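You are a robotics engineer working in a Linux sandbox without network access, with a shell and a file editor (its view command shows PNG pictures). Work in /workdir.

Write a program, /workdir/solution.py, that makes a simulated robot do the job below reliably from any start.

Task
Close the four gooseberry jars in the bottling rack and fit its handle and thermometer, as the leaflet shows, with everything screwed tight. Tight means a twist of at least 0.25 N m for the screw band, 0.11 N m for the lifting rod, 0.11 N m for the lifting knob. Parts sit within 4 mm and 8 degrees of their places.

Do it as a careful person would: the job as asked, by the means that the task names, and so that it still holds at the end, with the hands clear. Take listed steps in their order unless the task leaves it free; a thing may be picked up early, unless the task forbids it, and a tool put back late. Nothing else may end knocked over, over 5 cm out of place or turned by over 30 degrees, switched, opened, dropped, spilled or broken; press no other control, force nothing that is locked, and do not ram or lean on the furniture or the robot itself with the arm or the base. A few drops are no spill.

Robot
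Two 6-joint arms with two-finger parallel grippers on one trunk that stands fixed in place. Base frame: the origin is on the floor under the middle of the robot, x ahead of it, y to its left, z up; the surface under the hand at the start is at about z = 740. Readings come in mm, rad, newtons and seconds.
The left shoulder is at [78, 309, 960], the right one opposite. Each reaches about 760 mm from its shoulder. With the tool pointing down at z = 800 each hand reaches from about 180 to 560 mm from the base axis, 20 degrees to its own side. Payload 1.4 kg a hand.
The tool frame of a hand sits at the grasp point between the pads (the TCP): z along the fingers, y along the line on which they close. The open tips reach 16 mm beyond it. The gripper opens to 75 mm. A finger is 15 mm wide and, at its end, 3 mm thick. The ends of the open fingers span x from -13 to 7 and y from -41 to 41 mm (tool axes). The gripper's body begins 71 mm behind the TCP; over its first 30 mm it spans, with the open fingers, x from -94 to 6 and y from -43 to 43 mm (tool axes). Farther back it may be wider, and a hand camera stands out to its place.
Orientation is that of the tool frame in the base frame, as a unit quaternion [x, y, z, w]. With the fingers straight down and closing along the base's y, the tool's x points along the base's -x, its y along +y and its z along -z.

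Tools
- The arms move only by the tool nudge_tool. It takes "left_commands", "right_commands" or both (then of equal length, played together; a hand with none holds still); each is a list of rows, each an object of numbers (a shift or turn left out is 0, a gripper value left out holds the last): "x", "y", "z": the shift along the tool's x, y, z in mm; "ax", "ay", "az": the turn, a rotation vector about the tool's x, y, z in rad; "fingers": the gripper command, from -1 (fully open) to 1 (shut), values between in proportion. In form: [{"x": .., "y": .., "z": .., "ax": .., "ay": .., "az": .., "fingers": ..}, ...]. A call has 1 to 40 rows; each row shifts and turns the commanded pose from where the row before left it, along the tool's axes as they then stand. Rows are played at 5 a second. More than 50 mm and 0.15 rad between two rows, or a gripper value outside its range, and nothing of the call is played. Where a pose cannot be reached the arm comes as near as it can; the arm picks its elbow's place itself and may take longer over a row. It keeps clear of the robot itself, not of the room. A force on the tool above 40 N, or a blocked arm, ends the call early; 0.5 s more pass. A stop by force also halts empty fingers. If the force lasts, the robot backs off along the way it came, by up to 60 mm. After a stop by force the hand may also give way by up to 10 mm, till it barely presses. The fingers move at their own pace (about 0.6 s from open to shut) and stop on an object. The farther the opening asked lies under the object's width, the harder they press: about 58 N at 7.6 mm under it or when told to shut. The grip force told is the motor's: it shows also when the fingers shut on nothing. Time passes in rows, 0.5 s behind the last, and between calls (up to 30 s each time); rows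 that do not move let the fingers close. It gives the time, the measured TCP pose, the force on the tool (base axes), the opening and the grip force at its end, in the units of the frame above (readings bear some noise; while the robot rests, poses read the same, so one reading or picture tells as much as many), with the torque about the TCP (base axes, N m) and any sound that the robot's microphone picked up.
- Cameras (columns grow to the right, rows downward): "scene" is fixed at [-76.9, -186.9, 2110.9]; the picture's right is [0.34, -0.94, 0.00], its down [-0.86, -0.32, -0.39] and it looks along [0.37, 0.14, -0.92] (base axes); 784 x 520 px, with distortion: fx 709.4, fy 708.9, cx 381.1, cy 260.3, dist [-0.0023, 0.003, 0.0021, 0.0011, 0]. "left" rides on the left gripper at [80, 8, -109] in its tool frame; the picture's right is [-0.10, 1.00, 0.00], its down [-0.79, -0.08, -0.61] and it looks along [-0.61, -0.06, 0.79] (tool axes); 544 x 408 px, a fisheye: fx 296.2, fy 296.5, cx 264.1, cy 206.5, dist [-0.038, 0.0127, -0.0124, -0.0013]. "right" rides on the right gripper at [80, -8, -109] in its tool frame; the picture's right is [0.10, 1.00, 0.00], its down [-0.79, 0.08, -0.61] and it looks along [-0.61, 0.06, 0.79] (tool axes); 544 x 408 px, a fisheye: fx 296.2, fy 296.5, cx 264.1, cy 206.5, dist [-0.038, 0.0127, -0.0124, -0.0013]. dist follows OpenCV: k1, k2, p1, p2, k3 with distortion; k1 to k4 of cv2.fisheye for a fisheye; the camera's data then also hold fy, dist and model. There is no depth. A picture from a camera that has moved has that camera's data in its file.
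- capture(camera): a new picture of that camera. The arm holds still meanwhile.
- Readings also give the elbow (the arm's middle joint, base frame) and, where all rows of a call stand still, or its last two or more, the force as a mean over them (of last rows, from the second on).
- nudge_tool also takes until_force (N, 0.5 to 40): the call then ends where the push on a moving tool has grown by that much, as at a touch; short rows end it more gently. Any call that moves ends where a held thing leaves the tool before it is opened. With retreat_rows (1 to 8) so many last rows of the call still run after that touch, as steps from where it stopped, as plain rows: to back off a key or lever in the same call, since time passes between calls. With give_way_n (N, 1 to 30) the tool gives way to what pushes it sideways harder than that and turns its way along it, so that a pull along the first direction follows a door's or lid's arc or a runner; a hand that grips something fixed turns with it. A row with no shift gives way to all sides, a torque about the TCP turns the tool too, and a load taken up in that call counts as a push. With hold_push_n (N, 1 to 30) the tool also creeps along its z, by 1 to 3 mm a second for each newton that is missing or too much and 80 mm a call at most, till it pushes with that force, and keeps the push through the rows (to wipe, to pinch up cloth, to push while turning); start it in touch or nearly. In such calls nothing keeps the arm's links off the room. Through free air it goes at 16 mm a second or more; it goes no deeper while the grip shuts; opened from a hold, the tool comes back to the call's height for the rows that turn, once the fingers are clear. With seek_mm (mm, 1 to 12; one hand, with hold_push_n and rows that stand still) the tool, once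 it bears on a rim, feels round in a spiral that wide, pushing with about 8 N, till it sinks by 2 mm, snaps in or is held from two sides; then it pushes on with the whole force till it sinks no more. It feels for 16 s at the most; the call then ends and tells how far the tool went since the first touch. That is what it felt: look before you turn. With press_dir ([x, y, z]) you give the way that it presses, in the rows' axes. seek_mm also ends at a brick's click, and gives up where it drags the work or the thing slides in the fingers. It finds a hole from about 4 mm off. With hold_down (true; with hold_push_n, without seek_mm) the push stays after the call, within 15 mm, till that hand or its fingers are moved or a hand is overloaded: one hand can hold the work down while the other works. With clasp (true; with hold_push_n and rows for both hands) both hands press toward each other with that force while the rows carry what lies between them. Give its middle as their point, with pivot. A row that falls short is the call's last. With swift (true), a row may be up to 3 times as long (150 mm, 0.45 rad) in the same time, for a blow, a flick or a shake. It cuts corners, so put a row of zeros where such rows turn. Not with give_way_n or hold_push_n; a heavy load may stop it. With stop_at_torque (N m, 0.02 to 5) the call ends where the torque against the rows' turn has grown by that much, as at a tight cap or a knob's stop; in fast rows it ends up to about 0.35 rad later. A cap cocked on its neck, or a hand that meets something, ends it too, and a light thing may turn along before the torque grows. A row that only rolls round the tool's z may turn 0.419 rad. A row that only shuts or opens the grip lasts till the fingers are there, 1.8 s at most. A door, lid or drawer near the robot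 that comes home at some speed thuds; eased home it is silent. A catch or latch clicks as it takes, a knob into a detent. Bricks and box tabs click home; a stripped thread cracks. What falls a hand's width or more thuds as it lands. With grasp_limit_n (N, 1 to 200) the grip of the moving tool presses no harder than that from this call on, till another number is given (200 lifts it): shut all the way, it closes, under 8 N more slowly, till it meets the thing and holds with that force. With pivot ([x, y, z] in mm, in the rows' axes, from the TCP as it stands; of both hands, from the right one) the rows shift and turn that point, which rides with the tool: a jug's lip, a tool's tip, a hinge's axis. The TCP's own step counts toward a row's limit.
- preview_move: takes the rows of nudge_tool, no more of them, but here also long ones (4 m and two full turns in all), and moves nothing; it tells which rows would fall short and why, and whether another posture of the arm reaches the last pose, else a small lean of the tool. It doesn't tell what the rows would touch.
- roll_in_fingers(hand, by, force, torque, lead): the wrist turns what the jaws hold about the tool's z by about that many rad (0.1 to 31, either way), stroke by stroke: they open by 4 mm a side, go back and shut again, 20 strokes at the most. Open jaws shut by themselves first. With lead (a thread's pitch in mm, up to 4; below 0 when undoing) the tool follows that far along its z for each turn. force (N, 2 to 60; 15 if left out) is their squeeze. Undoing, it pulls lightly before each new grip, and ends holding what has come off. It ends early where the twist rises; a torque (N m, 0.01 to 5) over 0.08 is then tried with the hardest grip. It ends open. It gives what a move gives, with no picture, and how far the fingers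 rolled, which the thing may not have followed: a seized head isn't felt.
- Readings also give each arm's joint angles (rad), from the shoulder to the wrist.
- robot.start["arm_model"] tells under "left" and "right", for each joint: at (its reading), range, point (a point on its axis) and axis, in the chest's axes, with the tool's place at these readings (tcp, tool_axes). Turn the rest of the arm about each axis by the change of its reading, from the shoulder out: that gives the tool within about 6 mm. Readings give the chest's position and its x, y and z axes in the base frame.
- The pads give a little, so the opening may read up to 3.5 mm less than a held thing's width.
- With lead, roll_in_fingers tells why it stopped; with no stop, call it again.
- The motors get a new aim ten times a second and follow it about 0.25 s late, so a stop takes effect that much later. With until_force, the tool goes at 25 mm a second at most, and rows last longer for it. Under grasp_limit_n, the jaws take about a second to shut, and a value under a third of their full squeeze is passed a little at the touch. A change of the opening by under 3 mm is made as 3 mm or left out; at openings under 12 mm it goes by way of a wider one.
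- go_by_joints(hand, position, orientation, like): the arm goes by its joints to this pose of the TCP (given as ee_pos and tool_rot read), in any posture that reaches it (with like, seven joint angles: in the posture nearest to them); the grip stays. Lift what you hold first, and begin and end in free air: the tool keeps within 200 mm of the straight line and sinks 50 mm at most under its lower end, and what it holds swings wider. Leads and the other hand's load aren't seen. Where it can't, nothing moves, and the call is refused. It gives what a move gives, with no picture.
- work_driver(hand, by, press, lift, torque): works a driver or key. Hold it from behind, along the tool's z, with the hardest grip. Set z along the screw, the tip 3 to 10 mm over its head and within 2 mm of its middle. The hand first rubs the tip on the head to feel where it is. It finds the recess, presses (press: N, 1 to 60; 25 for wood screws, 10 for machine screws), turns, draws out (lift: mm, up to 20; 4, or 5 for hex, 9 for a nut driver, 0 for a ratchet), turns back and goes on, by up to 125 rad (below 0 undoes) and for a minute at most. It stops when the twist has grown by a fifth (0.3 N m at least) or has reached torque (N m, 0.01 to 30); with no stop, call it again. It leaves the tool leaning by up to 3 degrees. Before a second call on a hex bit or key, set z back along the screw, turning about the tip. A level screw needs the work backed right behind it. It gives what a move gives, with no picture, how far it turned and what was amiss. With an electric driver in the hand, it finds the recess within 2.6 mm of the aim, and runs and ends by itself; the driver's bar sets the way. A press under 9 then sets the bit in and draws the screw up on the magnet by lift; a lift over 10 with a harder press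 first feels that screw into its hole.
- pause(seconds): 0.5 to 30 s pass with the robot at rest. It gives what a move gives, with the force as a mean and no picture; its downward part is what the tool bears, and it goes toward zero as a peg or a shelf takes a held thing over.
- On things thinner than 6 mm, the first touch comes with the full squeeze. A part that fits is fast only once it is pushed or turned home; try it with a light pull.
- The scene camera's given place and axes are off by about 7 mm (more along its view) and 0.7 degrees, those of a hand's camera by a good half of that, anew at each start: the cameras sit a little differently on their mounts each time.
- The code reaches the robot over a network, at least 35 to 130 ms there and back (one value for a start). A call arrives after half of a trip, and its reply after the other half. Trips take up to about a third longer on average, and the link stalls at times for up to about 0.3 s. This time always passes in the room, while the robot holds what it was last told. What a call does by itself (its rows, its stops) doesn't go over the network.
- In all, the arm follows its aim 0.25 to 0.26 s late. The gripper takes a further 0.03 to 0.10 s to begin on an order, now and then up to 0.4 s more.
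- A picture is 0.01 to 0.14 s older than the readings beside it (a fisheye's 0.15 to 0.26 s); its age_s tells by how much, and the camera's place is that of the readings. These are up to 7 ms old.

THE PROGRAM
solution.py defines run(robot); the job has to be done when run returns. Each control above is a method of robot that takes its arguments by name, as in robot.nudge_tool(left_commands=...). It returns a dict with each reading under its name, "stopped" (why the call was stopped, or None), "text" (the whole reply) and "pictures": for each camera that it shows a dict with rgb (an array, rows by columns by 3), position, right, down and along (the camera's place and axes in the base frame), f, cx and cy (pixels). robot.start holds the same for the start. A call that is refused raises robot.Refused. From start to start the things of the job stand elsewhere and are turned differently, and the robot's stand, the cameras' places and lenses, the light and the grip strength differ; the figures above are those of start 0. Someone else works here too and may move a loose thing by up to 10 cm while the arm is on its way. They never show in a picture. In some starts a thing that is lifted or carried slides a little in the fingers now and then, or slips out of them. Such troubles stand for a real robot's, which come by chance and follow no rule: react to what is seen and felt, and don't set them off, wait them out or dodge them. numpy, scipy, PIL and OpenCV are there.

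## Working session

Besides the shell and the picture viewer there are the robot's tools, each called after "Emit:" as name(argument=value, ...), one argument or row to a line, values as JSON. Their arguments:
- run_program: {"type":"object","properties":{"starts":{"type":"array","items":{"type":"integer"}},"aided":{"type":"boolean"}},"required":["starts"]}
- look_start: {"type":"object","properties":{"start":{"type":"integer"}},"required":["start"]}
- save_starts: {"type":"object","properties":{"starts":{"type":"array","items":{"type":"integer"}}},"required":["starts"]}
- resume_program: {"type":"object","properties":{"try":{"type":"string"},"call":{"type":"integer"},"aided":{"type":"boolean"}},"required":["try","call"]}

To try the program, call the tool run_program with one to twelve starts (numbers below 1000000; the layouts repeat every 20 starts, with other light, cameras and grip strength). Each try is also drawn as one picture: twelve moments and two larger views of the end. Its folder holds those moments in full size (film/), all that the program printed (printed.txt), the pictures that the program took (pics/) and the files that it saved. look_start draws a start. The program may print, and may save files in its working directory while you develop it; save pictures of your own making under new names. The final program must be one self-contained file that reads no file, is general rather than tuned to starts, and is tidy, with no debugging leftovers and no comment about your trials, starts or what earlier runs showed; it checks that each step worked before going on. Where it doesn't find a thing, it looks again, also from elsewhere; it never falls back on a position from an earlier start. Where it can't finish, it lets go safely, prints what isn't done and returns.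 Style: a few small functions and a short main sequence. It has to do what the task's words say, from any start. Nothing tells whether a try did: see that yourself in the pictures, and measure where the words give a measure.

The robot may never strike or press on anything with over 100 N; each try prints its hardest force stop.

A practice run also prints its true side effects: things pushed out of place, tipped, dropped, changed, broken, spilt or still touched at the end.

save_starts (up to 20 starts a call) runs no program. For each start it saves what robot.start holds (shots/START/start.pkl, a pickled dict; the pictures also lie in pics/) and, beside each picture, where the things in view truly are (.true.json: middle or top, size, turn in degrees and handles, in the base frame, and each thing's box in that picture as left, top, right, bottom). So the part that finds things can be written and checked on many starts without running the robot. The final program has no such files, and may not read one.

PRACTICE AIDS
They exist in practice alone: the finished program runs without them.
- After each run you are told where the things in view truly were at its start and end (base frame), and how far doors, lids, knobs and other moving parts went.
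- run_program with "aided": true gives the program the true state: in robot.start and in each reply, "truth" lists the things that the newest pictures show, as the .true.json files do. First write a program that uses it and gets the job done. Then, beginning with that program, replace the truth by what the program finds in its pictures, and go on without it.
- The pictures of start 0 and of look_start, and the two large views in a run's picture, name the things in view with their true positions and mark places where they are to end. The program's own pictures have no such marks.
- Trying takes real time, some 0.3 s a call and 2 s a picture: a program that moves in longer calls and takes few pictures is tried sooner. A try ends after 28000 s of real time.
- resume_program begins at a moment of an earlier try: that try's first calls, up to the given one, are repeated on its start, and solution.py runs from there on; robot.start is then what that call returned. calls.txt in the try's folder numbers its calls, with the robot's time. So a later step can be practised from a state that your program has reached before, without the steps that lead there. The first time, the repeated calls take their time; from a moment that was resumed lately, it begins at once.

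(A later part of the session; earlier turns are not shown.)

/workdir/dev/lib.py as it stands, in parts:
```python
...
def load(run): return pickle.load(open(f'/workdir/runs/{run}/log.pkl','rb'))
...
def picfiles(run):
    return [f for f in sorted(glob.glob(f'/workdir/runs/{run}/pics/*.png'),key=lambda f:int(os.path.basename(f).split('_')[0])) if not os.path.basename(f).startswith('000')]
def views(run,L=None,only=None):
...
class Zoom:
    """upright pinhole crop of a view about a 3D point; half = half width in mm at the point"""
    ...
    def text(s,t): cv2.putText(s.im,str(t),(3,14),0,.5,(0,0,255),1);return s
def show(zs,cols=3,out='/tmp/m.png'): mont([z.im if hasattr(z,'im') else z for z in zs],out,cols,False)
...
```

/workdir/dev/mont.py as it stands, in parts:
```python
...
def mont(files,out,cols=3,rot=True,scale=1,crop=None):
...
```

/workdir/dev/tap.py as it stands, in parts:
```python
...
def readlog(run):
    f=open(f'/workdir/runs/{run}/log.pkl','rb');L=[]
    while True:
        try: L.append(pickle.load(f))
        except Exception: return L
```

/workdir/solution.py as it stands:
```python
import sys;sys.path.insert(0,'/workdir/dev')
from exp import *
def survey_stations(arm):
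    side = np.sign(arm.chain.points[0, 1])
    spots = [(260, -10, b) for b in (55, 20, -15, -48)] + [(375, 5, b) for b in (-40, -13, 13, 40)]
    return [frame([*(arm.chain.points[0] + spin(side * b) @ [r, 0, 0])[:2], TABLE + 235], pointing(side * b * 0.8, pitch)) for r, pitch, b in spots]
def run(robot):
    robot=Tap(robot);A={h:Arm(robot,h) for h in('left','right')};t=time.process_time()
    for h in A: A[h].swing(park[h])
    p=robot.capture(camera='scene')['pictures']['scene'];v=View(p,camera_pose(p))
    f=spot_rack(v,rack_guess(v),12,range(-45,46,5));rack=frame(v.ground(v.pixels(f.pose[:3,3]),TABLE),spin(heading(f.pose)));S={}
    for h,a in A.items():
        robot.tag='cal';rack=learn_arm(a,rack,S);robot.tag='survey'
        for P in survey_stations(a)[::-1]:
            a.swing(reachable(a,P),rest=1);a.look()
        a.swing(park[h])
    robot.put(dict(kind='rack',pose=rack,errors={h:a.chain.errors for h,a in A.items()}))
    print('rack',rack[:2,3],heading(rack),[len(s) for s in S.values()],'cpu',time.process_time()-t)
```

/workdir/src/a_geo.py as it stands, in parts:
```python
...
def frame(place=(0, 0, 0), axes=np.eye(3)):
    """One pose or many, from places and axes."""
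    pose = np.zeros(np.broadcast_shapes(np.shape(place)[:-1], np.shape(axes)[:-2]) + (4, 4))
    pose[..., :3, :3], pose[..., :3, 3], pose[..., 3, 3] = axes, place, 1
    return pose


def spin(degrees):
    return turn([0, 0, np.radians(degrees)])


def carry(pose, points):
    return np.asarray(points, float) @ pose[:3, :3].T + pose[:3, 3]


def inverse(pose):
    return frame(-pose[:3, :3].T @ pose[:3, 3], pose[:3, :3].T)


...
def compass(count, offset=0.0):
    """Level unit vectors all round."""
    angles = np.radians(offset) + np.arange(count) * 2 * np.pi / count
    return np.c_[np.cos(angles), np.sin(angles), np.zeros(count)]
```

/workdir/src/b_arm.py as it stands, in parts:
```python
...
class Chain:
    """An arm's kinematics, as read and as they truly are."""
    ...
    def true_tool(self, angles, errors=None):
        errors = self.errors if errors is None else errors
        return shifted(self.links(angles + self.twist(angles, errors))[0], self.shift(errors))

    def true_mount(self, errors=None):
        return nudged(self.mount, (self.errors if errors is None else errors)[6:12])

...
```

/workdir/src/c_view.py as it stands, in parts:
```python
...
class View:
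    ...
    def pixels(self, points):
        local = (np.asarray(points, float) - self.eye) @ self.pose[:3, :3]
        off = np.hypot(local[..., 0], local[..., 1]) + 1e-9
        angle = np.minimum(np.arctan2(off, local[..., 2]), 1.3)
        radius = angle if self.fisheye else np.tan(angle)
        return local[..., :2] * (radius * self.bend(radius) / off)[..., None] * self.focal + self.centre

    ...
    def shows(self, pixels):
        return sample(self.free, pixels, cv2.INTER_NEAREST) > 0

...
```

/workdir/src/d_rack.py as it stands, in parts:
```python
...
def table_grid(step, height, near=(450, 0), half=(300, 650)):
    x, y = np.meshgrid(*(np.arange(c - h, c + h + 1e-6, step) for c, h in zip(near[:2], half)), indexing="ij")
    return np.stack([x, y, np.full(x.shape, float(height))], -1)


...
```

Emit:
run_program(
  starts=[10,11,12,13,14,15,16,17,18,19],
  aided=true,
)

```text
start 10: the program ran to its end; ended at 134 s after 69 calls; force stops 0; side effects: none; picture: runs/034_start10/film.png
truly, at the start (base frame, mm): bottling rack middle [448.0, -35.0, 765.0], turned -93.0 degrees; gooseberry jar middle [310.0, -426.0, 776.0], turned 86.0 degrees; rubber ring middle [335.0, 135.0, 764.0], turned -90.0 degrees; glass lid middle [605.0, 44.0, 751.0], turned -141.0 degrees; gooseberry jar middle [607.0, -75.0, 776.0], turned 99.0 degrees; rubber ring middle [410.0, 135.0, 764.0], turned -90.0 degrees; glass lid middle [410.0, 210.0, 761.0], turned -90.0 degrees; gooseberry jar middle [490.0, -237.0, 786.0], turned -70.0 degrees; rubber ring middle [485.0, 135.0, 764.0], turned -90.0 degrees; glass lid middle [485.0, 210.0, 761.0], turned -90.0 degrees; gooseberry jar middle [618.0, -181.0, 782.0], turned 113.0 degrees; rubber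 ring middle [560.0, 135.0, 764.0], turned -90.0 degrees; glass lid middle [620.0, 347.0, 751.0], turned 117.0 degrees; bottling thermometer middle [560.0, 285.0, 821.0], turned -90.0 degrees; screw band middle [397.0, -206.0, 760.0], turned -24.0 degrees; screw band middle [410.0, -333.0, 760.0], turned -90.0 degrees
truly, at the end (base frame, mm): bottling rack middle [448.0, -35.0, 765.0], turned -93.0 degrees; gooseberry jar middle [310.0, -426.0, 776.0], turned 86.0 degrees; rubber ring middle [335.0, 135.0, 764.0], turned -90.0 degrees; glass lid middle [605.0, 44.0, 751.0], turned -141.0 degrees; gooseberry jar middle [607.0, -75.0, 776.0], turned 99.0 degrees; rubber ring middle [410.0, 135.0, 764.0], turned -90.0 degrees; glass lid middle [410.0, 210.0, 761.0], turned -90.0 degrees; gooseberry jar middle [490.0, -237.0, 786.0], turned -70.0 degrees; rubber ring middle [485.0, 135.0, 764.0], turned -90.0 degrees; glass lid middle [485.0, 210.0, 761.0], turned -90.0 degrees; gooseberry jar middle [618.0, -181.0, 782.0], turned 113.0 degrees; rubber ring middle [560.0, 135.0, 764.0], turned -90.0 degrees; glass lid middle [620.0, 347.0, 751.0], turned 117.0 degrees; bottling thermometer middle [560.0, 285.0, 821.0], turned -90.0 degrees; screw band middle [397.0, -206.0, 760.0], turned -24.0 degrees; screw band middle [410.0, -333.0, 760.0], turned -90.0 degrees
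rack [445.5  -32.31] -2.248571243262817 [8, 8] cpu 7.875704259000001

start 11: the program ran to its end; ended at 151 s after 69 calls; force stops 0; side effects: none; picture: runs/034_start11/film.png
truly, at the start (base frame, mm): bottling rack middle [516.0, -75.0, 765.0], turned -84.0 degrees; gooseberry jar middle [664.0, -138.0, 776.0], turned 0.0 degrees; rubber ring middle [391.0, 108.0, 764.0], turned -84.0 degrees; glass lid middle [395.0, 329.0, 751.0], turned -74.0 degrees; gooseberry jar middle [349.0, -415.0, 786.0], turned 10.0 degrees; rubber ring middle [466.0, 117.0, 764.0], turned -84.0 degrees; glass lid middle [457.0, 191.0, 761.0], turned -84.0 degrees; gooseberry jar middle [391.0, -284.0, 786.0], turned 24.0 degrees; rubber ring middle [540.0, 125.0, 764.0], turned -84.0 degrees; glass lid middle [532.0, 200.0, 761.0], turned -84.0 degrees; gooseberry jar middle [353.0, -164.0, 776.0], turned -18.0 degrees; rubber ring middle [615.0, 134.0, 764.0], turned -84.0 degrees; glass lid middle [339.0, 221.0, 761.0], turned -84.0 degrees; bottling thermometer middle [598.0, 283.0, 821.0], turned -84.0 degrees; screw band middle [639.0, -458.0, 750.0], turned 16.0 degrees; screw band middle [457.0, -397.0, 760.0], turned -85.0 degrees
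truly, at the end (base frame, mm): bottling rack middle [516.0, -75.0, 765.0], turned -84.0 degrees; gooseberry jar middle [664.0, -138.0, 776.0], turned 0.0 degrees; rubber ring middle [391.0, 108.0, 764.0], turned -84.0 degrees; glass lid middle [395.0, 329.0, 751.0], turned -74.0 degrees; gooseberry jar middle [349.0, -415.0, 786.0], turned 10.0 degrees; rubber ring middle [466.0, 117.0, 764.0], turned -84.0 degrees; glass lid middle [457.0, 191.0, 761.0], turned -84.0 degrees; gooseberry jar middle [391.0, -284.0, 786.0], turned 24.0 degrees; rubber ring middle [540.0, 125.0, 764.0], turned -84.0 degrees; glass lid middle [532.0, 200.0, 761.0], turned -84.0 degrees; gooseberry jar middle [353.0, -164.0, 776.0], turned -18.0 degrees; rubber ring middle [615.0, 134.0, 764.0], turned -84.0 degrees; glass lid middle [339.0, 221.0, 761.0], turned -84.0 degrees; bottling thermometer middle [598.0, 283.0, 821.0], turned -84.0 degrees; screw band middle [639.0, -458.0, 750.0], turned 16.0 degrees; screw band middle [457.0, -397.0, 760.0], turned -85.0 degrees
rack [517.98 -72.05] 5.616000305429348 [8, 8] cpu 7.399548004000001

start 12: the program ran to its end; ended at 146 s after 70 calls; force stops 0; side effects: none; picture: runs/034_start12/film.png
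truly, at the start (base frame, mm): bottling rack middle [424.0, -96.0, 765.0], turned -89.0 degrees; gooseberry jar middle [249.0, -369.0, 786.0], turned 12.0 degrees; rubber ring middle [282.0, 134.0, 764.0], turned -94.0 degrees; glass lid middle [275.0, 256.0, 761.0], turned 145.0 degrees; gooseberry jar middle [247.0, -203.0, 781.0], turned 97.0 degrees; rubber ring middle [357.0, 129.0, 764.0], turned -94.0 degrees; glass lid middle [362.0, 204.0, 761.0], turned -94.0 degrees; gooseberry jar middle [326.0, -276.0, 786.0], turned 9.0 degrees; rubber ring middle [432.0, 124.0, 764.0], turned -94.0 degrees; glass lid middle [437.0, 199.0, 761.0], turned -94.0 degrees; gooseberry jar middle [571.0, -312.0, 782.0], turned 2.0 degrees; rubber ring middle [507.0, 119.0, 764.0], turned -94.0 degrees; glass lid middle [438.0, 293.0, 761.0], turned 151.0 degrees; bottling thermometer middle [517.0, 268.0, 821.0], turned -94.0 degrees; screw band middle [272.0, -129.0, 750.0], turned 27.0 degrees; screw band middle [354.0, -377.0, 760.0], turned -93.0 degrees
truly, at the end (base frame, mm): bottling rack middle [424.0, -96.0, 765.0], turned -89.0 degrees; gooseberry jar middle [249.0, -369.0, 786.0], turned 12.0 degrees; rubber ring middle [282.0, 134.0, 764.0], turned -94.0 degrees; glass lid middle [275.0, 256.0, 761.0], turned 145.0 degrees; gooseberry jar middle [247.0, -203.0, 781.0], turned 97.0 degrees; rubber ring middle [357.0, 129.0, 764.0], turned -94.0 degrees; glass lid middle [362.0, 204.0, 761.0], turned -94.0 degrees; gooseberry jar middle [326.0, -276.0, 786.0], turned 9.0 degrees; rubber ring middle [432.0, 124.0, 764.0], turned -94.0 degrees; glass lid middle [437.0, 199.0, 761.0], turned -94.0 degrees; gooseberry jar middle [571.0, -312.0, 782.0], turned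 2.0 degrees; rubber ring middle [507.0, 119.0, 764.0], turned -94.0 degrees; glass lid middle [438.0, 293.0, 761.0], turned 151.0 degrees; bottling thermometer middle [517.0, 268.0, 821.0], turned -94.0 degrees; screw band middle [272.0, -129.0, 750.0], turned 27.0 degrees; screw band middle [354.0, -377.0, 760.0], turned -93.0 degrees
rack [424.89 -97.66] 0.26647613134176623 [8, 8] cpu 8.697128475

start 13: the program ran to its end; ended at 132 s after 69 calls; force stops 0; side effects: none; picture: runs/034_start13/film.png
truly, at the start (base frame, mm): bottling rack middle [458.0, -62.0, 765.0], turned -90.0 degrees; gooseberry jar middle [375.0, -257.0, 786.0], turned -99.0 degrees; rubber ring middle [335.0, 135.0, 764.0], turned -90.0 degrees; glass lid middle [281.0, 301.0, 752.0], turned -100.0 degrees; gooseberry jar middle [584.0, -226.0, 786.0], turned -9.0 degrees; rubber ring middle [410.0, 135.0, 764.0], turned -90.0 degrees; glass lid middle [410.0, 210.0, 761.0], turned -90.0 degrees; gooseberry jar middle [604.0, -128.0, 776.0], turned 164.0 degrees; rubber ring middle [485.0, 135.0, 764.0], turned -90.0 degrees; glass lid middle [485.0, 210.0, 761.0], turned -90.0 degrees; gooseberry jar middle [299.0, -162.0, 776.0], turned 87.0 degrees; rubber ring middle [560.0, 135.0, 764.0], turned -90.0 degrees; glass lid middle [500.0, 377.0, 751.0], turned -165.0 degrees; bottling thermometer middle [560.0, 285.0, 821.0], turned -90.0 degrees; screw band middle [386.0, -421.0, 750.0], turned 176.0 degrees; screw band middle [410.0, -333.0, 760.0], turned -90.0 degrees
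truly, at the end (base frame, mm): bottling rack middle [458.0, -62.0, 765.0], turned -90.0 degrees; gooseberry jar middle [375.0, -257.0, 786.0], turned -99.0 degrees; rubber ring middle [335.0, 135.0, 764.0], turned -90.0 degrees; glass lid middle [281.0, 301.0, 752.0], turned -100.0 degrees; gooseberry jar middle [584.0, -226.0, 786.0], turned -9.0 degrees; rubber ring middle [410.0, 135.0, 764.0], turned -90.0 degrees; glass lid middle [410.0, 210.0, 761.0], turned -90.0 degrees; gooseberry jar middle [604.0, -128.0, 776.0], turned 164.0 degrees; rubber ring middle [485.0, 135.0, 764.0], turned -90.0 degrees; glass lid middle [485.0, 210.0, 761.0], turned -90.0 degrees; gooseberry jar middle [299.0, -162.0, 776.0], turned 87.0 degrees; rubber ring middle [560.0, 135.0, 764.0], turned -90.0 degrees; glass lid middle [500.0, 377.0, 751.0], turned -165.0 degrees; bottling thermometer middle [560.0, 285.0, 821.0], turned -90.0 degrees; screw band middle [386.0, -421.0, 750.0], turned 176.0 degrees; screw band middle [410.0, -333.0, 760.0], turned -90.0 degrees
rack [456.78 -56.12] -0.4928401610370296 [8, 8] cpu 8.086418265

start 14: the program ran to its end; ended at 146 s after 69 calls; force stops 0; side effects: none; picture: runs/034_start14/film.png
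truly, at the start (base frame, mm): bottling rack middle [536.0, -171.0, 765.0], turned -87.0 degrees; gooseberry jar middle [419.0, -378.0, 786.0], turned -46.0 degrees; rubber ring middle [385.0, -15.0, 764.0], turned -90.0 degrees; glass lid middle [390.0, 192.0, 755.0], turned 163.0 degrees; gooseberry jar middle [370.0, -186.0, 776.0], turned -176.0 degrees; rubber ring middle [460.0, -15.0, 764.0], turned -90.0 degrees; glass lid middle [460.0, 60.0, 761.0], turned -90.0 degrees; gooseberry jar middle [552.0, -407.0, 786.0], turned 178.0 degrees; rubber ring middle [535.0, -15.0, 764.0], turned -90.0 degrees; glass lid middle [535.0, 60.0, 761.0], turned -90.0 degrees; gooseberry jar middle [636.0, -351.0, 786.0], turned -45.0 degrees; rubber ring middle [610.0, -15.0, 764.0], turned -90.0 degrees; glass lid middle [513.0, 213.0, 751.0], turned 94.0 degrees; bottling thermometer middle [610.0, 135.0, 821.0], turned -90.0 degrees; screw band middle [376.0, -544.0, 757.0], turned -152.0 degrees; screw band middle [460.0, -483.0, 760.0], turned -90.0 degrees
truly, at the end (base frame, mm): bottling rack middle [536.0, -171.0, 765.0], turned -87.0 degrees; gooseberry jar middle [419.0, -378.0, 786.0], turned -46.0 degrees; rubber ring middle [385.0, -15.0, 764.0], turned -90.0 degrees; glass lid middle [390.0, 192.0, 755.0], turned 163.0 degrees; gooseberry jar middle [370.0, -186.0, 776.0], turned -176.0 degrees; rubber ring middle [460.0, -15.0, 764.0], turned -90.0 degrees; glass lid middle [460.0, 60.0, 761.0], turned -90.0 degrees; gooseberry jar middle [552.0, -407.0, 786.0], turned 178.0 degrees; rubber ring middle [535.0, -15.0, 764.0], turned -90.0 degrees; glass lid middle [535.0, 60.0, 761.0], turned -90.0 degrees; gooseberry jar middle [636.0, -351.0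, 786.0], turned -45.0 degrees; rubber ring middle [610.0, -15.0, 764.0], turned -90.0 degrees; glass lid middle [513.0, 213.0, 751.0], turned 94.0 degrees; bottling thermometer middle [610.0, 135.0, 821.0], turned -90.0 degrees; screw band middle [376.0, -544.0, 757.0], turned -152.0 degrees; screw band middle [460.0, -483.0, 760.0], turned -90.0 degrees
rack [ 539.47 -174.91] 2.4078996891183286 [8, 8] cpu 7.584219086

start 15: the program ran to its end; ended at 142 s after 69 calls; force stops 0; side effects: none; picture: runs/034_start15/film.png
truly, at the start (base frame, mm): bottling rack middle [519.0, 62.0, 765.0], turned -101.0 degrees; gooseberry jar middle [451.0, -124.0, 786.0], turned -41.0 degrees; rubber ring middle [384.0, 254.0, 764.0], turned -87.0 degrees; glass lid middle [394.0, 378.0, 761.0], turned -4.0 degrees; gooseberry jar middle [558.0, -155.0, 786.0], turned 107.0 degrees; rubber ring middle [459.0, 258.0, 764.0], turned -87.0 degrees; glass lid middle [455.0, 333.0, 761.0], turned -87.0 degrees; gooseberry jar middle [646.0, -73.0, 783.0], turned 177.0 degrees; rubber ring middle [534.0, 262.0, 764.0], turned -87.0 degrees; glass lid middle [530.0, 337.0, 761.0], turned -87.0 degrees; gooseberry jar middle [549.0, -314.0, 776.0], turned 133.0 degrees; rubber ring middle [609.0, 265.0, 764.0], turned -87.0 degrees; glass lid middle [662.0, 363.0, 752.0], turned -76.0 degrees; bottling thermometer middle [602.0, 415.0, 821.0], turned -87.0 degrees; screw band middle [360.0, -308.0, 756.0], turned 165.0 degrees; screw band middle [463.0, -239.0, 760.0], turned -86.0 degrees
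truly, at the end (base frame, mm): bottling rack middle [519.0, 62.0, 765.0], turned -101.0 degrees; gooseberry jar middle [451.0, -124.0, 786.0], turned -41.0 degrees; rubber ring middle [384.0, 254.0, 764.0], turned -87.0 degrees; glass lid middle [394.0, 378.0, 761.0], turned -4.0 degrees; gooseberry jar middle [558.0, -155.0, 786.0], turned 107.0 degrees; rubber ring middle [459.0, 258.0, 764.0], turned -87.0 degrees; glass lid middle [455.0, 333.0, 761.0], turned -87.0 degrees; gooseberry jar middle [646.0, -73.0, 783.0], turned 177.0 degrees; rubber ring middle [534.0, 262.0, 764.0], turned -87.0 degrees; glass lid middle [530.0, 337.0, 761.0], turned -87.0 degrees; gooseberry jar middle [549.0, -314.0, 776.0], turned 133.0 degrees; rubber ring middle [609.0, 265.0, 764.0], turned -87.0 degrees; glass lid middle [662.0, 363.0, 752.0], turned -76.0 degrees; bottling thermometer middle [602.0, 415.0, 821.0], turned -87.0 degrees; screw band middle [360.0, -308.0, 756.0], turned 165.0 degrees; screw band middle [463.0, -239.0, 760.0], turned -86.0 degrees
rack [518.21  59.63] -10.39558216929604 [8, 8] cpu 7.23636682

start 16: the program ran to its end; ended at 144 s after 69 calls; force stops 0; side effects: none; picture: runs/034_start16/film.png
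truly, at the start (base frame, mm): bottling rack middle [511.0, -197.0, 765.0], turned -88.0 degrees; gooseberry jar middle [446.0, -582.0, 776.0], turned -54.0 degrees; rubber ring middle [385.0, -15.0, 764.0], turned -90.0 degrees; glass lid middle [651.0, -148.0, 751.0], turned -98.0 degrees; gooseberry jar middle [481.0, -355.0, 786.0], turned -84.0 degrees; rubber ring middle [460.0, -15.0, 764.0], turned -90.0 degrees; glass lid middle [460.0, 60.0, 761.0], turned -90.0 degrees; gooseberry jar middle [693.0, -376.0, 776.0], turned 173.0 degrees; rubber ring middle [535.0, -15.0, 764.0], turned -90.0 degrees; glass lid middle [535.0, 60.0, 761.0], turned -90.0 degrees; gooseberry jar middle [361.0, -211.0, 776.0], turned 135.0 degrees; rubber ring middle [610.0, -15.0, 764.0], turned -90.0 degrees; glass lid middle [603.0, 216.0, 751.0], turned -144.0 degrees; bottling thermometer middle [610.0, 135.0, 821.0], turned -90.0 degrees; screw band middle [679.0, -554.0, 750.0], turned -19.0 degrees; screw band middle [460.0, -483.0, 760.0], turned -90.0 degrees
truly, at the end (base frame, mm): bottling rack middle [511.0, -197.0, 765.0], turned -88.0 degrees; gooseberry jar middle [446.0, -582.0, 776.0], turned -54.0 degrees; rubber ring middle [385.0, -15.0, 764.0], turned -90.0 degrees; glass lid middle [651.0, -148.0, 751.0], turned -98.0 degrees; gooseberry jar middle [481.0, -355.0, 786.0], turned -84.0 degrees; rubber ring middle [460.0, -15.0, 764.0], turned -90.0 degrees; glass lid middle [460.0, 60.0, 761.0], turned -90.0 degrees; gooseberry jar middle [693.0, -376.0, 776.0], turned 173.0 degrees; rubber ring middle [535.0, -15.0, 764.0], turned -90.0 degrees; glass lid middle [535.0, 60.0, 761.0], turned -90.0 degrees; gooseberry jar middle [361.0, -211.0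, 776.0], turned 135.0 degrees; rubber ring middle [610.0, -15.0, 764.0], turned -90.0 degrees; glass lid middle [603.0, 216.0, 751.0], turned -144.0 degrees; bottling thermometer middle [610.0, 135.0, 821.0], turned -90.0 degrees; screw band middle [679.0, -554.0, 750.0], turned -19.0 degrees; screw band middle [460.0, -483.0, 760.0], turned -90.0 degrees
rack [ 512.14 -193.93] 2.175730244696491 [8, 8] cpu 7.189627347

start 17: the program crashed; ended at 77 s after 27 calls; force stops 0; side effects: none; picture: runs/034_start17/film.png
truly, at the start (base frame, mm): bottling rack middle [394.0, 22.0, 765.0], turned -89.0 degrees; gooseberry jar middle [256.0, -375.0, 776.0], turned 160.0 degrees; rubber ring middle [285.0, 185.0, 764.0], turned -90.0 degrees; glass lid middle [251.0, 1.0, 751.0], turned 3.0 degrees; gooseberry jar middle [551.0, -88.0, 776.0], turned -90.0 degrees; rubber ring middle [360.0, 185.0, 764.0], turned -90.0 degrees; glass lid middle [360.0, 260.0, 761.0], turned -90.0 degrees; gooseberry jar middle [601.0, -336.0, 776.0], turned -56.0 degrees; rubber ring middle [435.0, 185.0, 764.0], turned -90.0 degrees; glass lid middle [435.0, 260.0, 761.0], turned -90.0 degrees; gooseberry jar middle [491.0, -365.0, 776.0], turned 117.0 degrees; rubber ring middle [510.0, 185.0, 764.0], turned -90.0 degrees; glass lid middle [601.0, 374.0, 751.0], turned 52.0 degrees; bottling thermometer middle [510.0, 335.0, 821.0], turned -90.0 degrees; screw band middle [273.0, -118.0, 756.0], turned -115.0 degrees; screw band middle [360.0, -283.0, 760.0], turned -90.0 degrees
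truly, at the end (base frame, mm): bottling rack middle [394.0, 22.0, 765.0], turned -89.0 degrees; gooseberry jar middle [256.0, -375.0, 776.0], turned 160.0 degrees; rubber ring middle [285.0, 185.0, 764.0], turned -90.0 degrees; glass lid middle [251.0, 1.0, 751.0], turned 3.0 degrees; gooseberry jar middle [551.0, -88.0, 776.0], turned -90.0 degrees; rubber ring middle [360.0, 185.0, 764.0], turned -90.0 degrees; glass lid middle [360.0, 260.0, 761.0], turned -90.0 degrees; gooseberry jar middle [601.0, -336.0, 776.0], turned -56.0 degrees; rubber ring middle [435.0, 185.0, 764.0], turned -90.0 degrees; glass lid middle [435.0, 260.0, 761.0], turned -90.0 degrees; gooseberry jar middle [491.0, -365.0, 776.0], turned 117.0 degrees; rubber ring middle [510.0, 185.0, 764.0], turned -90.0 degrees; glass lid middle [601.0, 374.0, 751.0], turned 52.0 degrees; bottling thermometer middle [510.0, 335.0, 821.0], turned -90.0 degrees; screw band middle [273.0, -118.0, 756.0], turned -115.0 degrees; screw band middle [360.0, -283.0, 760.0], turned -90.0 degrees
Traceback (most recent call last):
  File "solution.py", line 13, in run
    robot.tag='cal';rack=learn_arm(a,rack,S);robot.tag='survey'
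                         ~~~~~~~~~^^^^^^^^^^
  File "/workdir/src/d_rack.py", line 174, in learn_arm
    raise Trouble(f"the {arm.side} camera does not find the rack")
lib.Trouble: the left camera does not find the rack

start 18: the program ran to its end; ended at 135 s after 69 calls; force stops 0; side effects: none; picture: runs/034_start18/film.png
truly, at the start (base frame, mm): bottling rack middle [467.0, -28.0, 765.0], turned -88.0 degrees; gooseberry jar middle [308.0, -170.0, 781.0], turned 126.0 degrees; rubber ring middle [335.0, 135.0, 764.0], turned -90.0 degrees; glass lid middle [329.0, 376.0, 751.0], turned 54.0 degrees; gooseberry jar middle [449.0, -213.0, 786.0], turned 1.0 degrees; rubber ring middle [410.0, 135.0, 764.0], turned -90.0 degrees; glass lid middle [410.0, 210.0, 761.0], turned -90.0 degrees; gooseberry jar middle [621.0, -414.0, 776.0], turned 101.0 degrees; rubber ring middle [485.0, 135.0, 764.0], turned -90.0 degrees; glass lid middle [485.0, 210.0, 761.0], turned -90.0 degrees; gooseberry jar middle [627.0, -257.0, 782.0], turned 138.0 degrees; rubber ring middle [560.0, 135.0, 764.0], turned -90.0 degrees; glass lid middle [604.0, 34.0, 751.0], turned -110.0 degrees; bottling thermometer middle [560.0, 285.0, 821.0], turned -90.0 degrees; screw band middle [299.0, -315.0, 760.0], turned -4.0 degrees; screw band middle [410.0, -342.0, 760.0], turned -89.0 degrees
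truly, at the end (base frame, mm): bottling rack middle [467.0, -28.0, 765.0], turned -88.0 degrees; gooseberry jar middle [308.0, -170.0, 781.0], turned 126.0 degrees; rubber ring middle [335.0, 135.0, 764.0], turned -90.0 degrees; glass lid middle [329.0, 376.0, 751.0], turned 54.0 degrees; gooseberry jar middle [449.0, -213.0, 786.0], turned 1.0 degrees; rubber ring middle [410.0, 135.0, 764.0], turned -90.0 degrees; glass lid middle [410.0, 210.0, 761.0], turned -90.0 degrees; gooseberry jar middle [621.0, -414.0, 776.0], turned 101.0 degrees; rubber ring middle [485.0, 135.0, 764.0], turned -90.0 degrees; glass lid middle [485.0, 210.0, 761.0], turned -90.0 degrees; gooseberry jar middle [627.0, -257.0, 782.0], turned 138.0 degrees; rubber ring middle [560.0, 135.0, 764.0], turned -90.0 degrees; glass lid middle [604.0, 34.0, 751.0], turned -110.0 degrees; bottling thermometer middle [560.0, 285.0, 821.0], turned -90.0 degrees; screw band middle [299.0, -315.0, 760.0], turned -4.0 degrees; screw band middle [410.0, -342.0, 760.0], turned -89.0 degrees
rack [469.55 -27.54] 1.9609992155979339 [8, 8] cpu 6.915647495

start 19: the program ran to its end; ended at 142 s after 69 calls; force stops 0; side effects: none; picture: runs/034_start19/film.png
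truly, at the start (base frame, mm): bottling rack middle [469.0, 61.0, 765.0], turned -93.0 degrees; gooseberry jar middle [579.0, -326.0, 776.0], turned 82.0 degrees; rubber ring middle [335.0, 235.0, 764.0], turned -90.0 degrees; glass lid middle [320.0, 337.0, 761.0], turned 41.0 degrees; gooseberry jar middle [298.0, -317.0, 776.0], turned 13.0 degrees; rubber ring middle [410.0, 235.0, 764.0], turned -90.0 degrees; glass lid middle [410.0, 310.0, 761.0], turned -90.0 degrees; gooseberry jar middle [305.0, 24.0, 776.0], turned 140.0 degrees; rubber ring middle [485.0, 235.0, 764.0], turned -90.0 degrees; glass lid middle [485.0, 310.0, 761.0], turned -90.0 degrees; gooseberry jar middle [626.0, -131.0, 782.0], turned -80.0 degrees; rubber ring middle [560.0, 235.0, 764.0], turned -90.0 degrees; glass lid middle [469.0, 422.0, 761.0], turned -169.0 degrees; bottling thermometer middle [560.0, 385.0, 821.0], turned -90.0 degrees; screw band middle [527.0, -163.0, 760.0], turned 98.0 degrees; screw band middle [410.0, -233.0, 760.0], turned -90.0 degrees
truly, at the end (base frame, mm): bottling rack middle [469.0, 61.0, 765.0], turned -93.0 degrees; gooseberry jar middle [579.0, -326.0, 776.0], turned 82.0 degrees; rubber ring middle [335.0, 235.0, 764.0], turned -90.0 degrees; glass lid middle [320.0, 337.0, 761.0], turned 41.0 degrees; gooseberry jar middle [298.0, -317.0, 776.0], turned 13.0 degrees; rubber ring middle [410.0, 235.0, 764.0], turned -90.0 degrees; glass lid middle [410.0, 310.0, 761.0], turned -90.0 degrees; gooseberry jar middle [305.0, 24.0, 776.0], turned 140.0 degrees; rubber ring middle [485.0, 235.0, 764.0], turned -90.0 degrees; glass lid middle [485.0, 310.0, 761.0], turned -90.0 degrees; gooseberry jar middle [626.0, -131.0, 782.0], turned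 -80.0 degrees; rubber ring middle [560.0, 235.0, 764.0], turned -90.0 degrees; glass lid middle [469.0, 422.0, 761.0], turned -169.0 degrees; bottling thermometer middle [560.0, 385.0, 821.0], turned -90.0 degrees; screw band middle [527.0, -163.0, 760.0], turned 98.0 degrees; screw band middle [410.0, -233.0, 760.0], turned -90.0 degrees
rack [470.18  60.38] -2.5245804406850674 [8, 8] cpu 7.325606319
```

```bash
cd /workdir && cp solution.py dev/datascript.py && cat dev/tap.py dev/mont.py && ls runs/034_start17/pics | head -30 && cat > /tmp/a.py <<'E'
import sys;sys.path.insert(0,'/workdir/dev')
from lib import *
fs=picfiles('034_start17');print(fs)
mont([cv2.imread(f) for f in fs[:1]],'/tmp/m1.png',1,False)
mont([cv2.imread(f) for f in fs[1:7]],'/tmp/m.png',3,False)
E
python /tmp/a.py
```

```text
# development-only recorder: wraps the robot and logs every call without the pixels
import pickle,time
class Tap:
    def __init__(s,robot):
        s._r=robot;s.start=robot.start;s.Refused=robot.Refused;s.f=open('log.pkl','wb');s.n=0;s.truth=robot.start.get('truth');s.clock=robot.start.get('clock',0)
        s.put(dict(kind='start',reply=s.strip(robot.start)))
    def strip(s,r):
        r=dict(r)
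        if r.get('pictures'): r['pictures']={c:{k:v for k,v in p.items() if k!='rgb'} for c,p in r['pictures'].items()}
        return r
    def put(s,d): d['n']=s.n;pickle.dump(d,s.f);s.f.flush()
    def __getattr__(s,name):
        def call(**kw):
            r=getattr(s._r,name)(**kw);s.n+=1
            if r.get('truth'): s.truth=r['truth']
            s.clock=r.get('clock',s.clock)
            s.put(dict(kind=name,args=kw,reply=s.strip(r)));return r
        return call
def readlog(run):
    f=open(f'/workdir/runs/{run}/log.pkl','rb');L=[]
    while True:
        try: L.append(pickle.load(f))
        except Exception: return L
import cv2,numpy as np,sys,os
def mont(files,out,cols=3,rot=True,scale=1,crop=None):
    ims=[]
    for f in files:
        im=cv2.imread(f) if isinstance(f,str) else f
        if crop: im=im[crop[1]:crop[3],crop[0]:crop[2]]
        if rot: im=im[::-1,::-1].copy()
        if scale!=1: im=cv2.resize(im,None,fx=scale,fy=scale,interpolation=cv2.INTER_CUBIC if scale>1 else cv2.INTER_AREA)
        im=np.ascontiguousarray(im)
        if isinstance(f,str): cv2.putText(im,os.path.basename(f)[:-4],(3,14),0,.5,(0,255,255),1)
        ims.append(im)
    h=max(i.shape[0] for i in ims); w=max(i.shape[1] for i in ims)
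    rows=(len(ims)+cols-1)//cols
    M=np.zeros((rows*h,cols*w,3),np.uint8)
    for k,im in enumerate(ims): M[k//cols*h:k//cols*h+im.shape[0],k%cols*w:k%cols*w+im.shape[1]]=im
    cv2.imwrite(out,M)
if __name__=='__main__':
    import argparse
    a=argparse.ArgumentParser(); a.add_argument('f',nargs='+'); a.add_argument('-o',default='/tmp/m.png'); a.add_argument('-c',type=int,default=3); a.add_argument('-s',type=float,default=1); a.add_argument('-n',action='store_true'); a.add_argument('--crop',type=int,nargs=4)
    a=a.parse_args(); mont(a.f,a.o,a.c,not a.n,a.s,a.crop)
000_left.json
000_left.png
000_right.json
000_right.png
000_scene.json
000_scene.png
004_scene.json
004_scene.png
006_left.json
006_left.png
009_left.json
009_left.png
012_left.json
012_left.png
014_left.json
014_left.png
017_left.json
017_left.png
019_left.json
019_left.png
022_left.json
022_left.png
025_left.json
025_left.png
028_left.json
028_left.png
031_left.json
031_left.png
034_left.json
034_left.png
['/workdir/runs/034_start17/pics/004_scene.png', '/workdir/runs/034_start17/pics/006_left.png', '/workdir/runs/034_start17/pics/009_left.png', '/workdir/runs/034_start17/pics/012_left.png', '/workdir/runs/034_start17/pics/014_left.png', '/workdir/runs/034_start17/pics/017_left.png', '/workdir/runs/034_start17/pics/019_left.png', '/workdir/runs/034_start17/pics/022_left.png', '/workdir/runs/034_start17/pics/025_left.png', '/workdir/runs/034_start17/pics/028_left.png', '/workdir/runs/034_start17/pics/031_left.png', '/workdir/runs/034_start17/pics/034_left.png', '/workdir/runs/034_start17/pics/036_left.png']
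```

View /tmp/m.png

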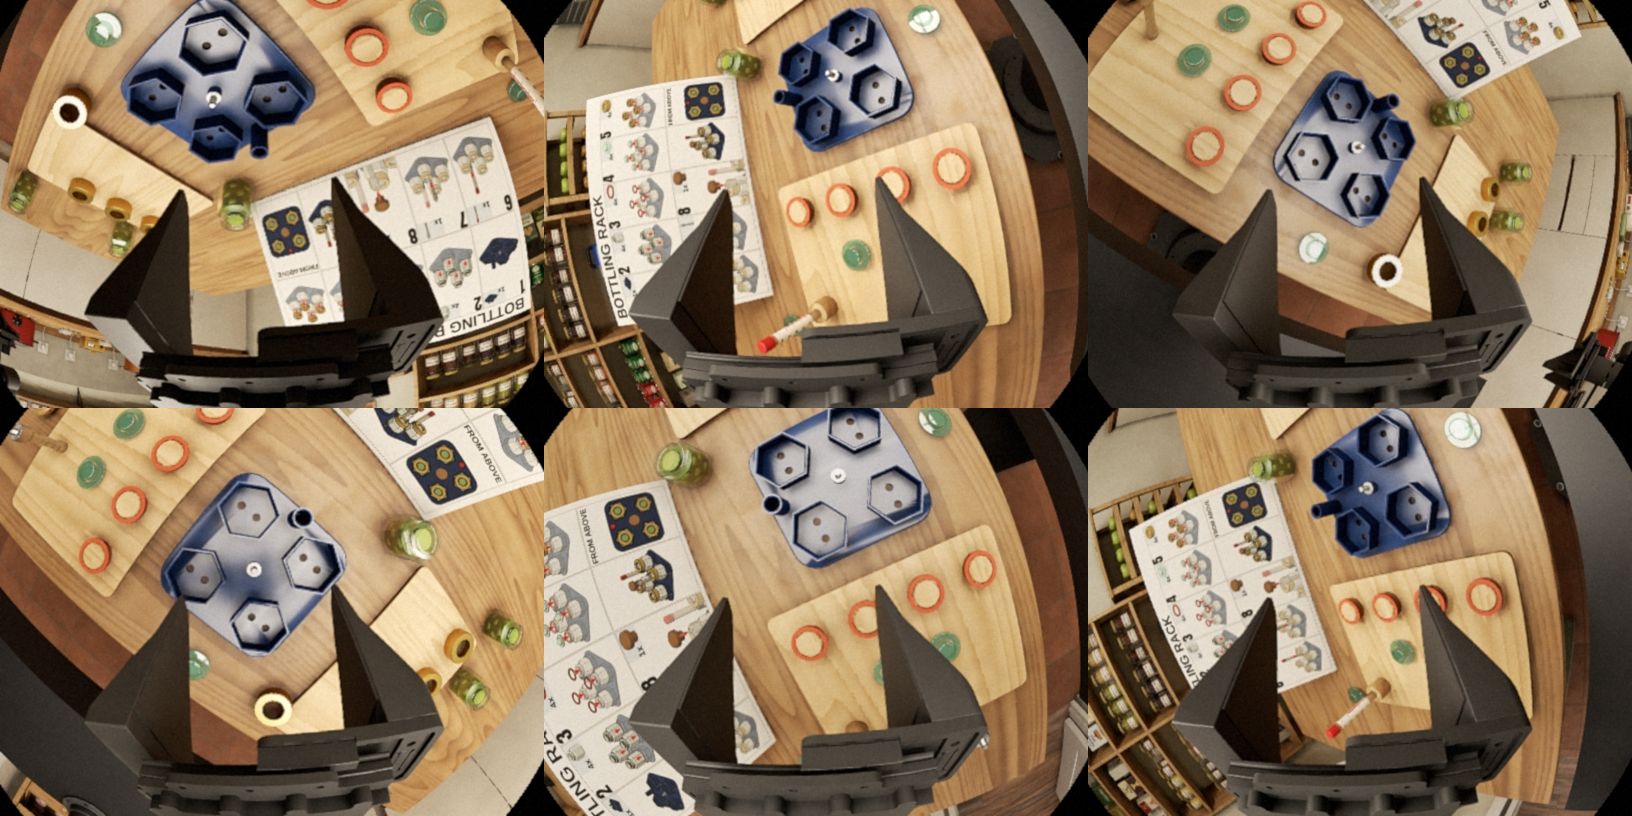

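View /tmp/m1.png

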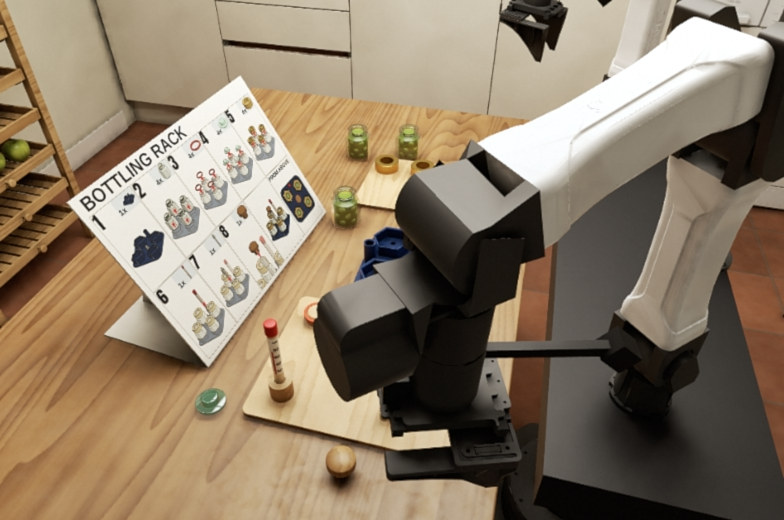

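```bash
cd /workdir
cat > dev/data.py <<'E'
from lib import *
class FakeRobot:
    def __init__(s,start): s.start=start
def runname(k): return sorted(glob.glob(f'/workdir/runs/03[345]_start{k}'))[-1].split('/')[-1]
def dataset(k,tags=('cal','survey')):
    run=runname(k);L=readlog(run);fin=[d for d in L if d['kind']=='rack'][-1]
    V=views(run,L,lambda d:d['tag'] in tags);C={h:Chain(L[0]['reply'],h) for h in('left','right')}
    for h in C: C[h].errors=fin['errors'][h]
    for v in V:
        c=C[v.side];v.tool=c.true_tool(v.angles);v.pose=v.tool@c.true_mount()
    T=json.load(open(f'/workdir/shots/{k%20}/pics/000_scene.true.json'))['things']
    tr=[t for t in T if 'rack' in t['name']][0]
    # truth -> calibrated frame
    M=fin['pose']@inverse(frame([*tr['centre'][:2],TABLE],spin(tr['yaw']+90)))
    return V,fin['pose'],T,M,C
def plane(v,z,step=2,near=(450,0),half=(300,650)):
    g=table_grid(step*8,z,near,half);px=np.float32(v.pixels(g));n=((g.shape[1]-1)*8+1,(g.shape[0]-1)*8+1)
    m=np.float32(np.stack(np.meshgrid(np.arange(n[0])/8,np.arange(n[1])/8),-1));px=cv2.remap(px,m,None,cv2.INTER_LINEAR)
    return cv2.remap(v.rgb,px,None,cv2.INTER_LINEAR),cv2.remap(v.free,px,None,cv2.INTER_NEAREST)
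E
cat > /tmp/a.py <<'E'
import sys;sys.path.insert(0,'/workdir/dev')
from data import *
ims=[]
for k in (2,6,11,15):
    V,rack,T,M,C=dataset(k)
    if k==2: print(T[0],T[1])
    acc=0;w=0
    for v in V:
        im,fr=plane(v,762,2,(456,0),(304,656));g=table_grid(2,762,(456,0),(304,656));d=np.linalg.norm(g-v.eye,axis=2);wt=fr*((v.eye[2]-762)/d)**3/d**2
        acc=acc+im*wt[...,None];w=w+wt
    ims.append(np.uint8(acc/(w[...,None]+1e-12))[::-1,::-1,::-1])
mont(ims,'/tmp/m.png',2,False,1.3)
E
python /tmp/a.py
```

```text
{'name': 'bottling rack', 'centre': [492.0, -180.0, 765.0], 'size': [176.0, 180.0, 50.0], 'yaw': -99.0, 'tilt': 0, 'foot_top_z': [740.0, 790.0], 'box': [321, 226, 427, 309]} {'name': 'gooseberry jar', 'centre': [388.0, -350.0, 786.0], 'size': [52.0, 60.0, 73.0], 'yaw': -111.0, 'tilt': 0, 'foot_top_z': [750.0, 823.0], 'box': [421, 178, 448, 220]}
```

View /tmp/m.png

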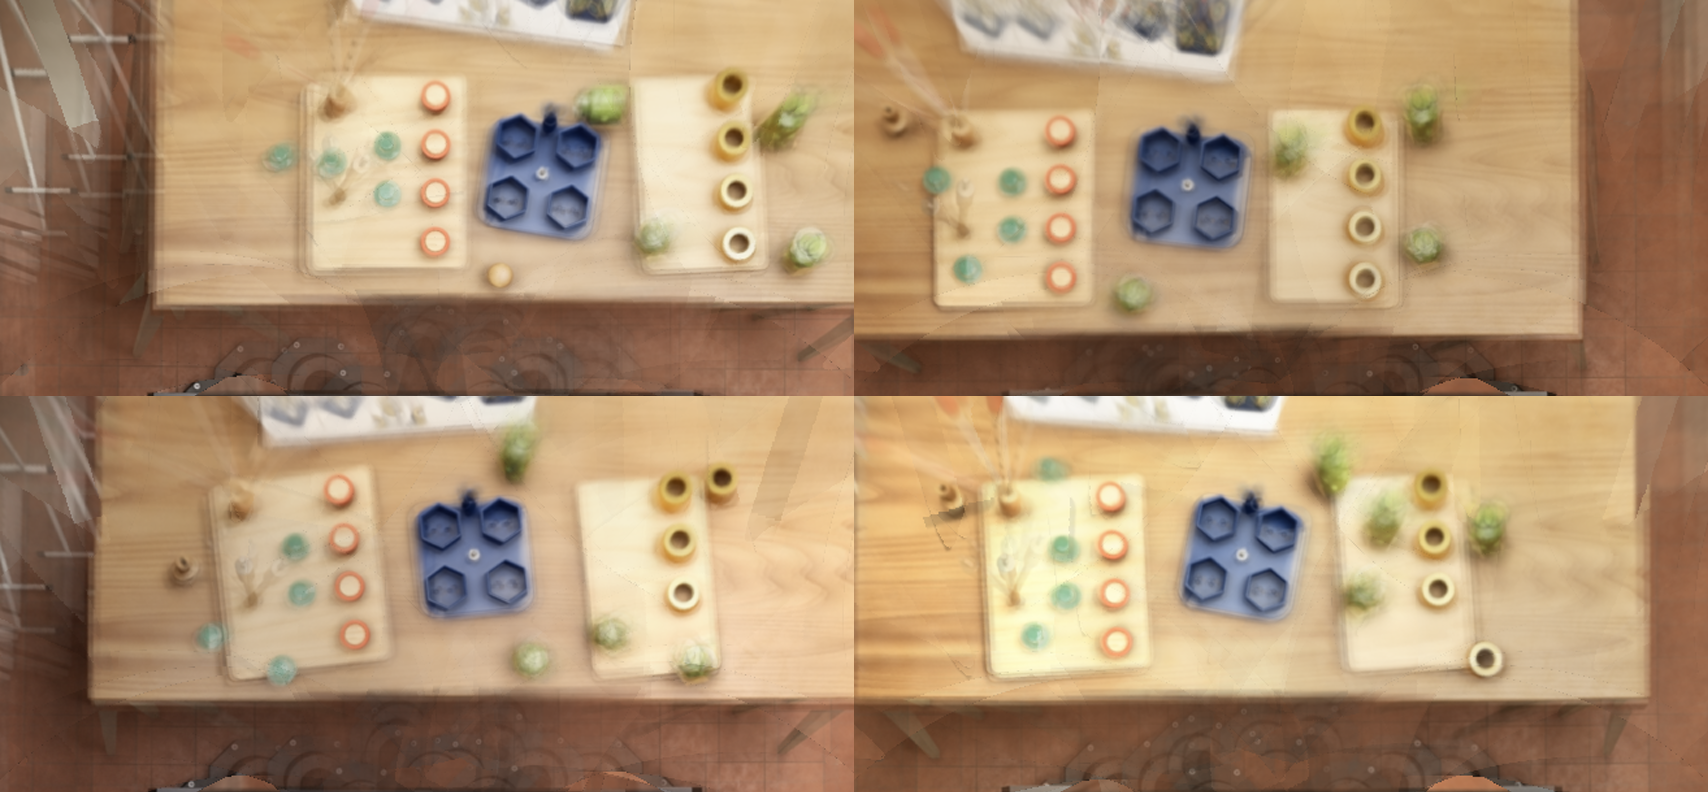

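```bash
cd /workdir && cat > /tmp/a.py <<'E'
import sys;sys.path.insert(0,'/workdir/dev')
from data import *
zs=[]
def best(V,P,n):
    c=[v for v in V if v.shows(v.pixels(P+np.r_[compass(6)*30,[[0,0,0]]])).all()]
    return sorted(c,key=lambda v:np.linalg.norm(v.eye-P))[:n]
V,rack,T,M,C=dataset(2)
print({t['name']:t['size'] for t in T})
for k,name,i in((2,'lid',0),(2,'lid',3),(13,'lid',0),(2,'jar',1),(2,'jar',2),(7,'jar',0),(14,'band',0),(15,'band',0)):
    V,rack,T,M,C=dataset(k);ts=[t for t in T if name in t['name']]
    t=ts[i]
    if name=='jar': t=sorted(ts,key=lambda t:-t['tilt'])[i-1 if k==2 else 0]
    P=carry(M,t['centre']);print(k,t['name'],t['centre'],t['tilt'],t['foot_top_z'])
    for v in best(V,P,4): zs.append(Zoom(v,P,50 if name=='jar' else 36,200).text(f'{k} t{t["tilt"]}'))
show(zs,8)
E
python /tmp/a.py
```

```text
{'bottling rack': [176.0, 180.0, 50.0], 'gooseberry jar': [52.0, 60.0, 73.0], 'rubber ring': [44.0, 44.0, 4.0], 'glass lid': [43.0, 43.0, 22.0], 'bottling thermometer': [17.0, 17.0, 143.0], 'screw band': [52.0, 52.0, 21.0]}
2 glass lid [512.0, 145.0, 761.0] 0 [750.0, 772.0]
2 glass lid [532.0, 222.0, 751.0] 0 [740.0, 762.0]
13 glass lid [281.0, 301.0, 752.0] 5 [739.0, 765.0]
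2 gooseberry jar [594.0, -266.0, 766.0] 90 [740.0, 792.0]
2 gooseberry jar [388.0, -350.0, 786.0] 0 [750.0, 823.0]
7 gooseberry jar [510.0, -36.0, 773.0] 79 [727.0, 818.0]
14 screw band [376.0, -544.0, 757.0] 15 [737.0, 776.0]
15 screw band [360.0, -308.0, 756.0] 12 [740.0, 772.0]
```

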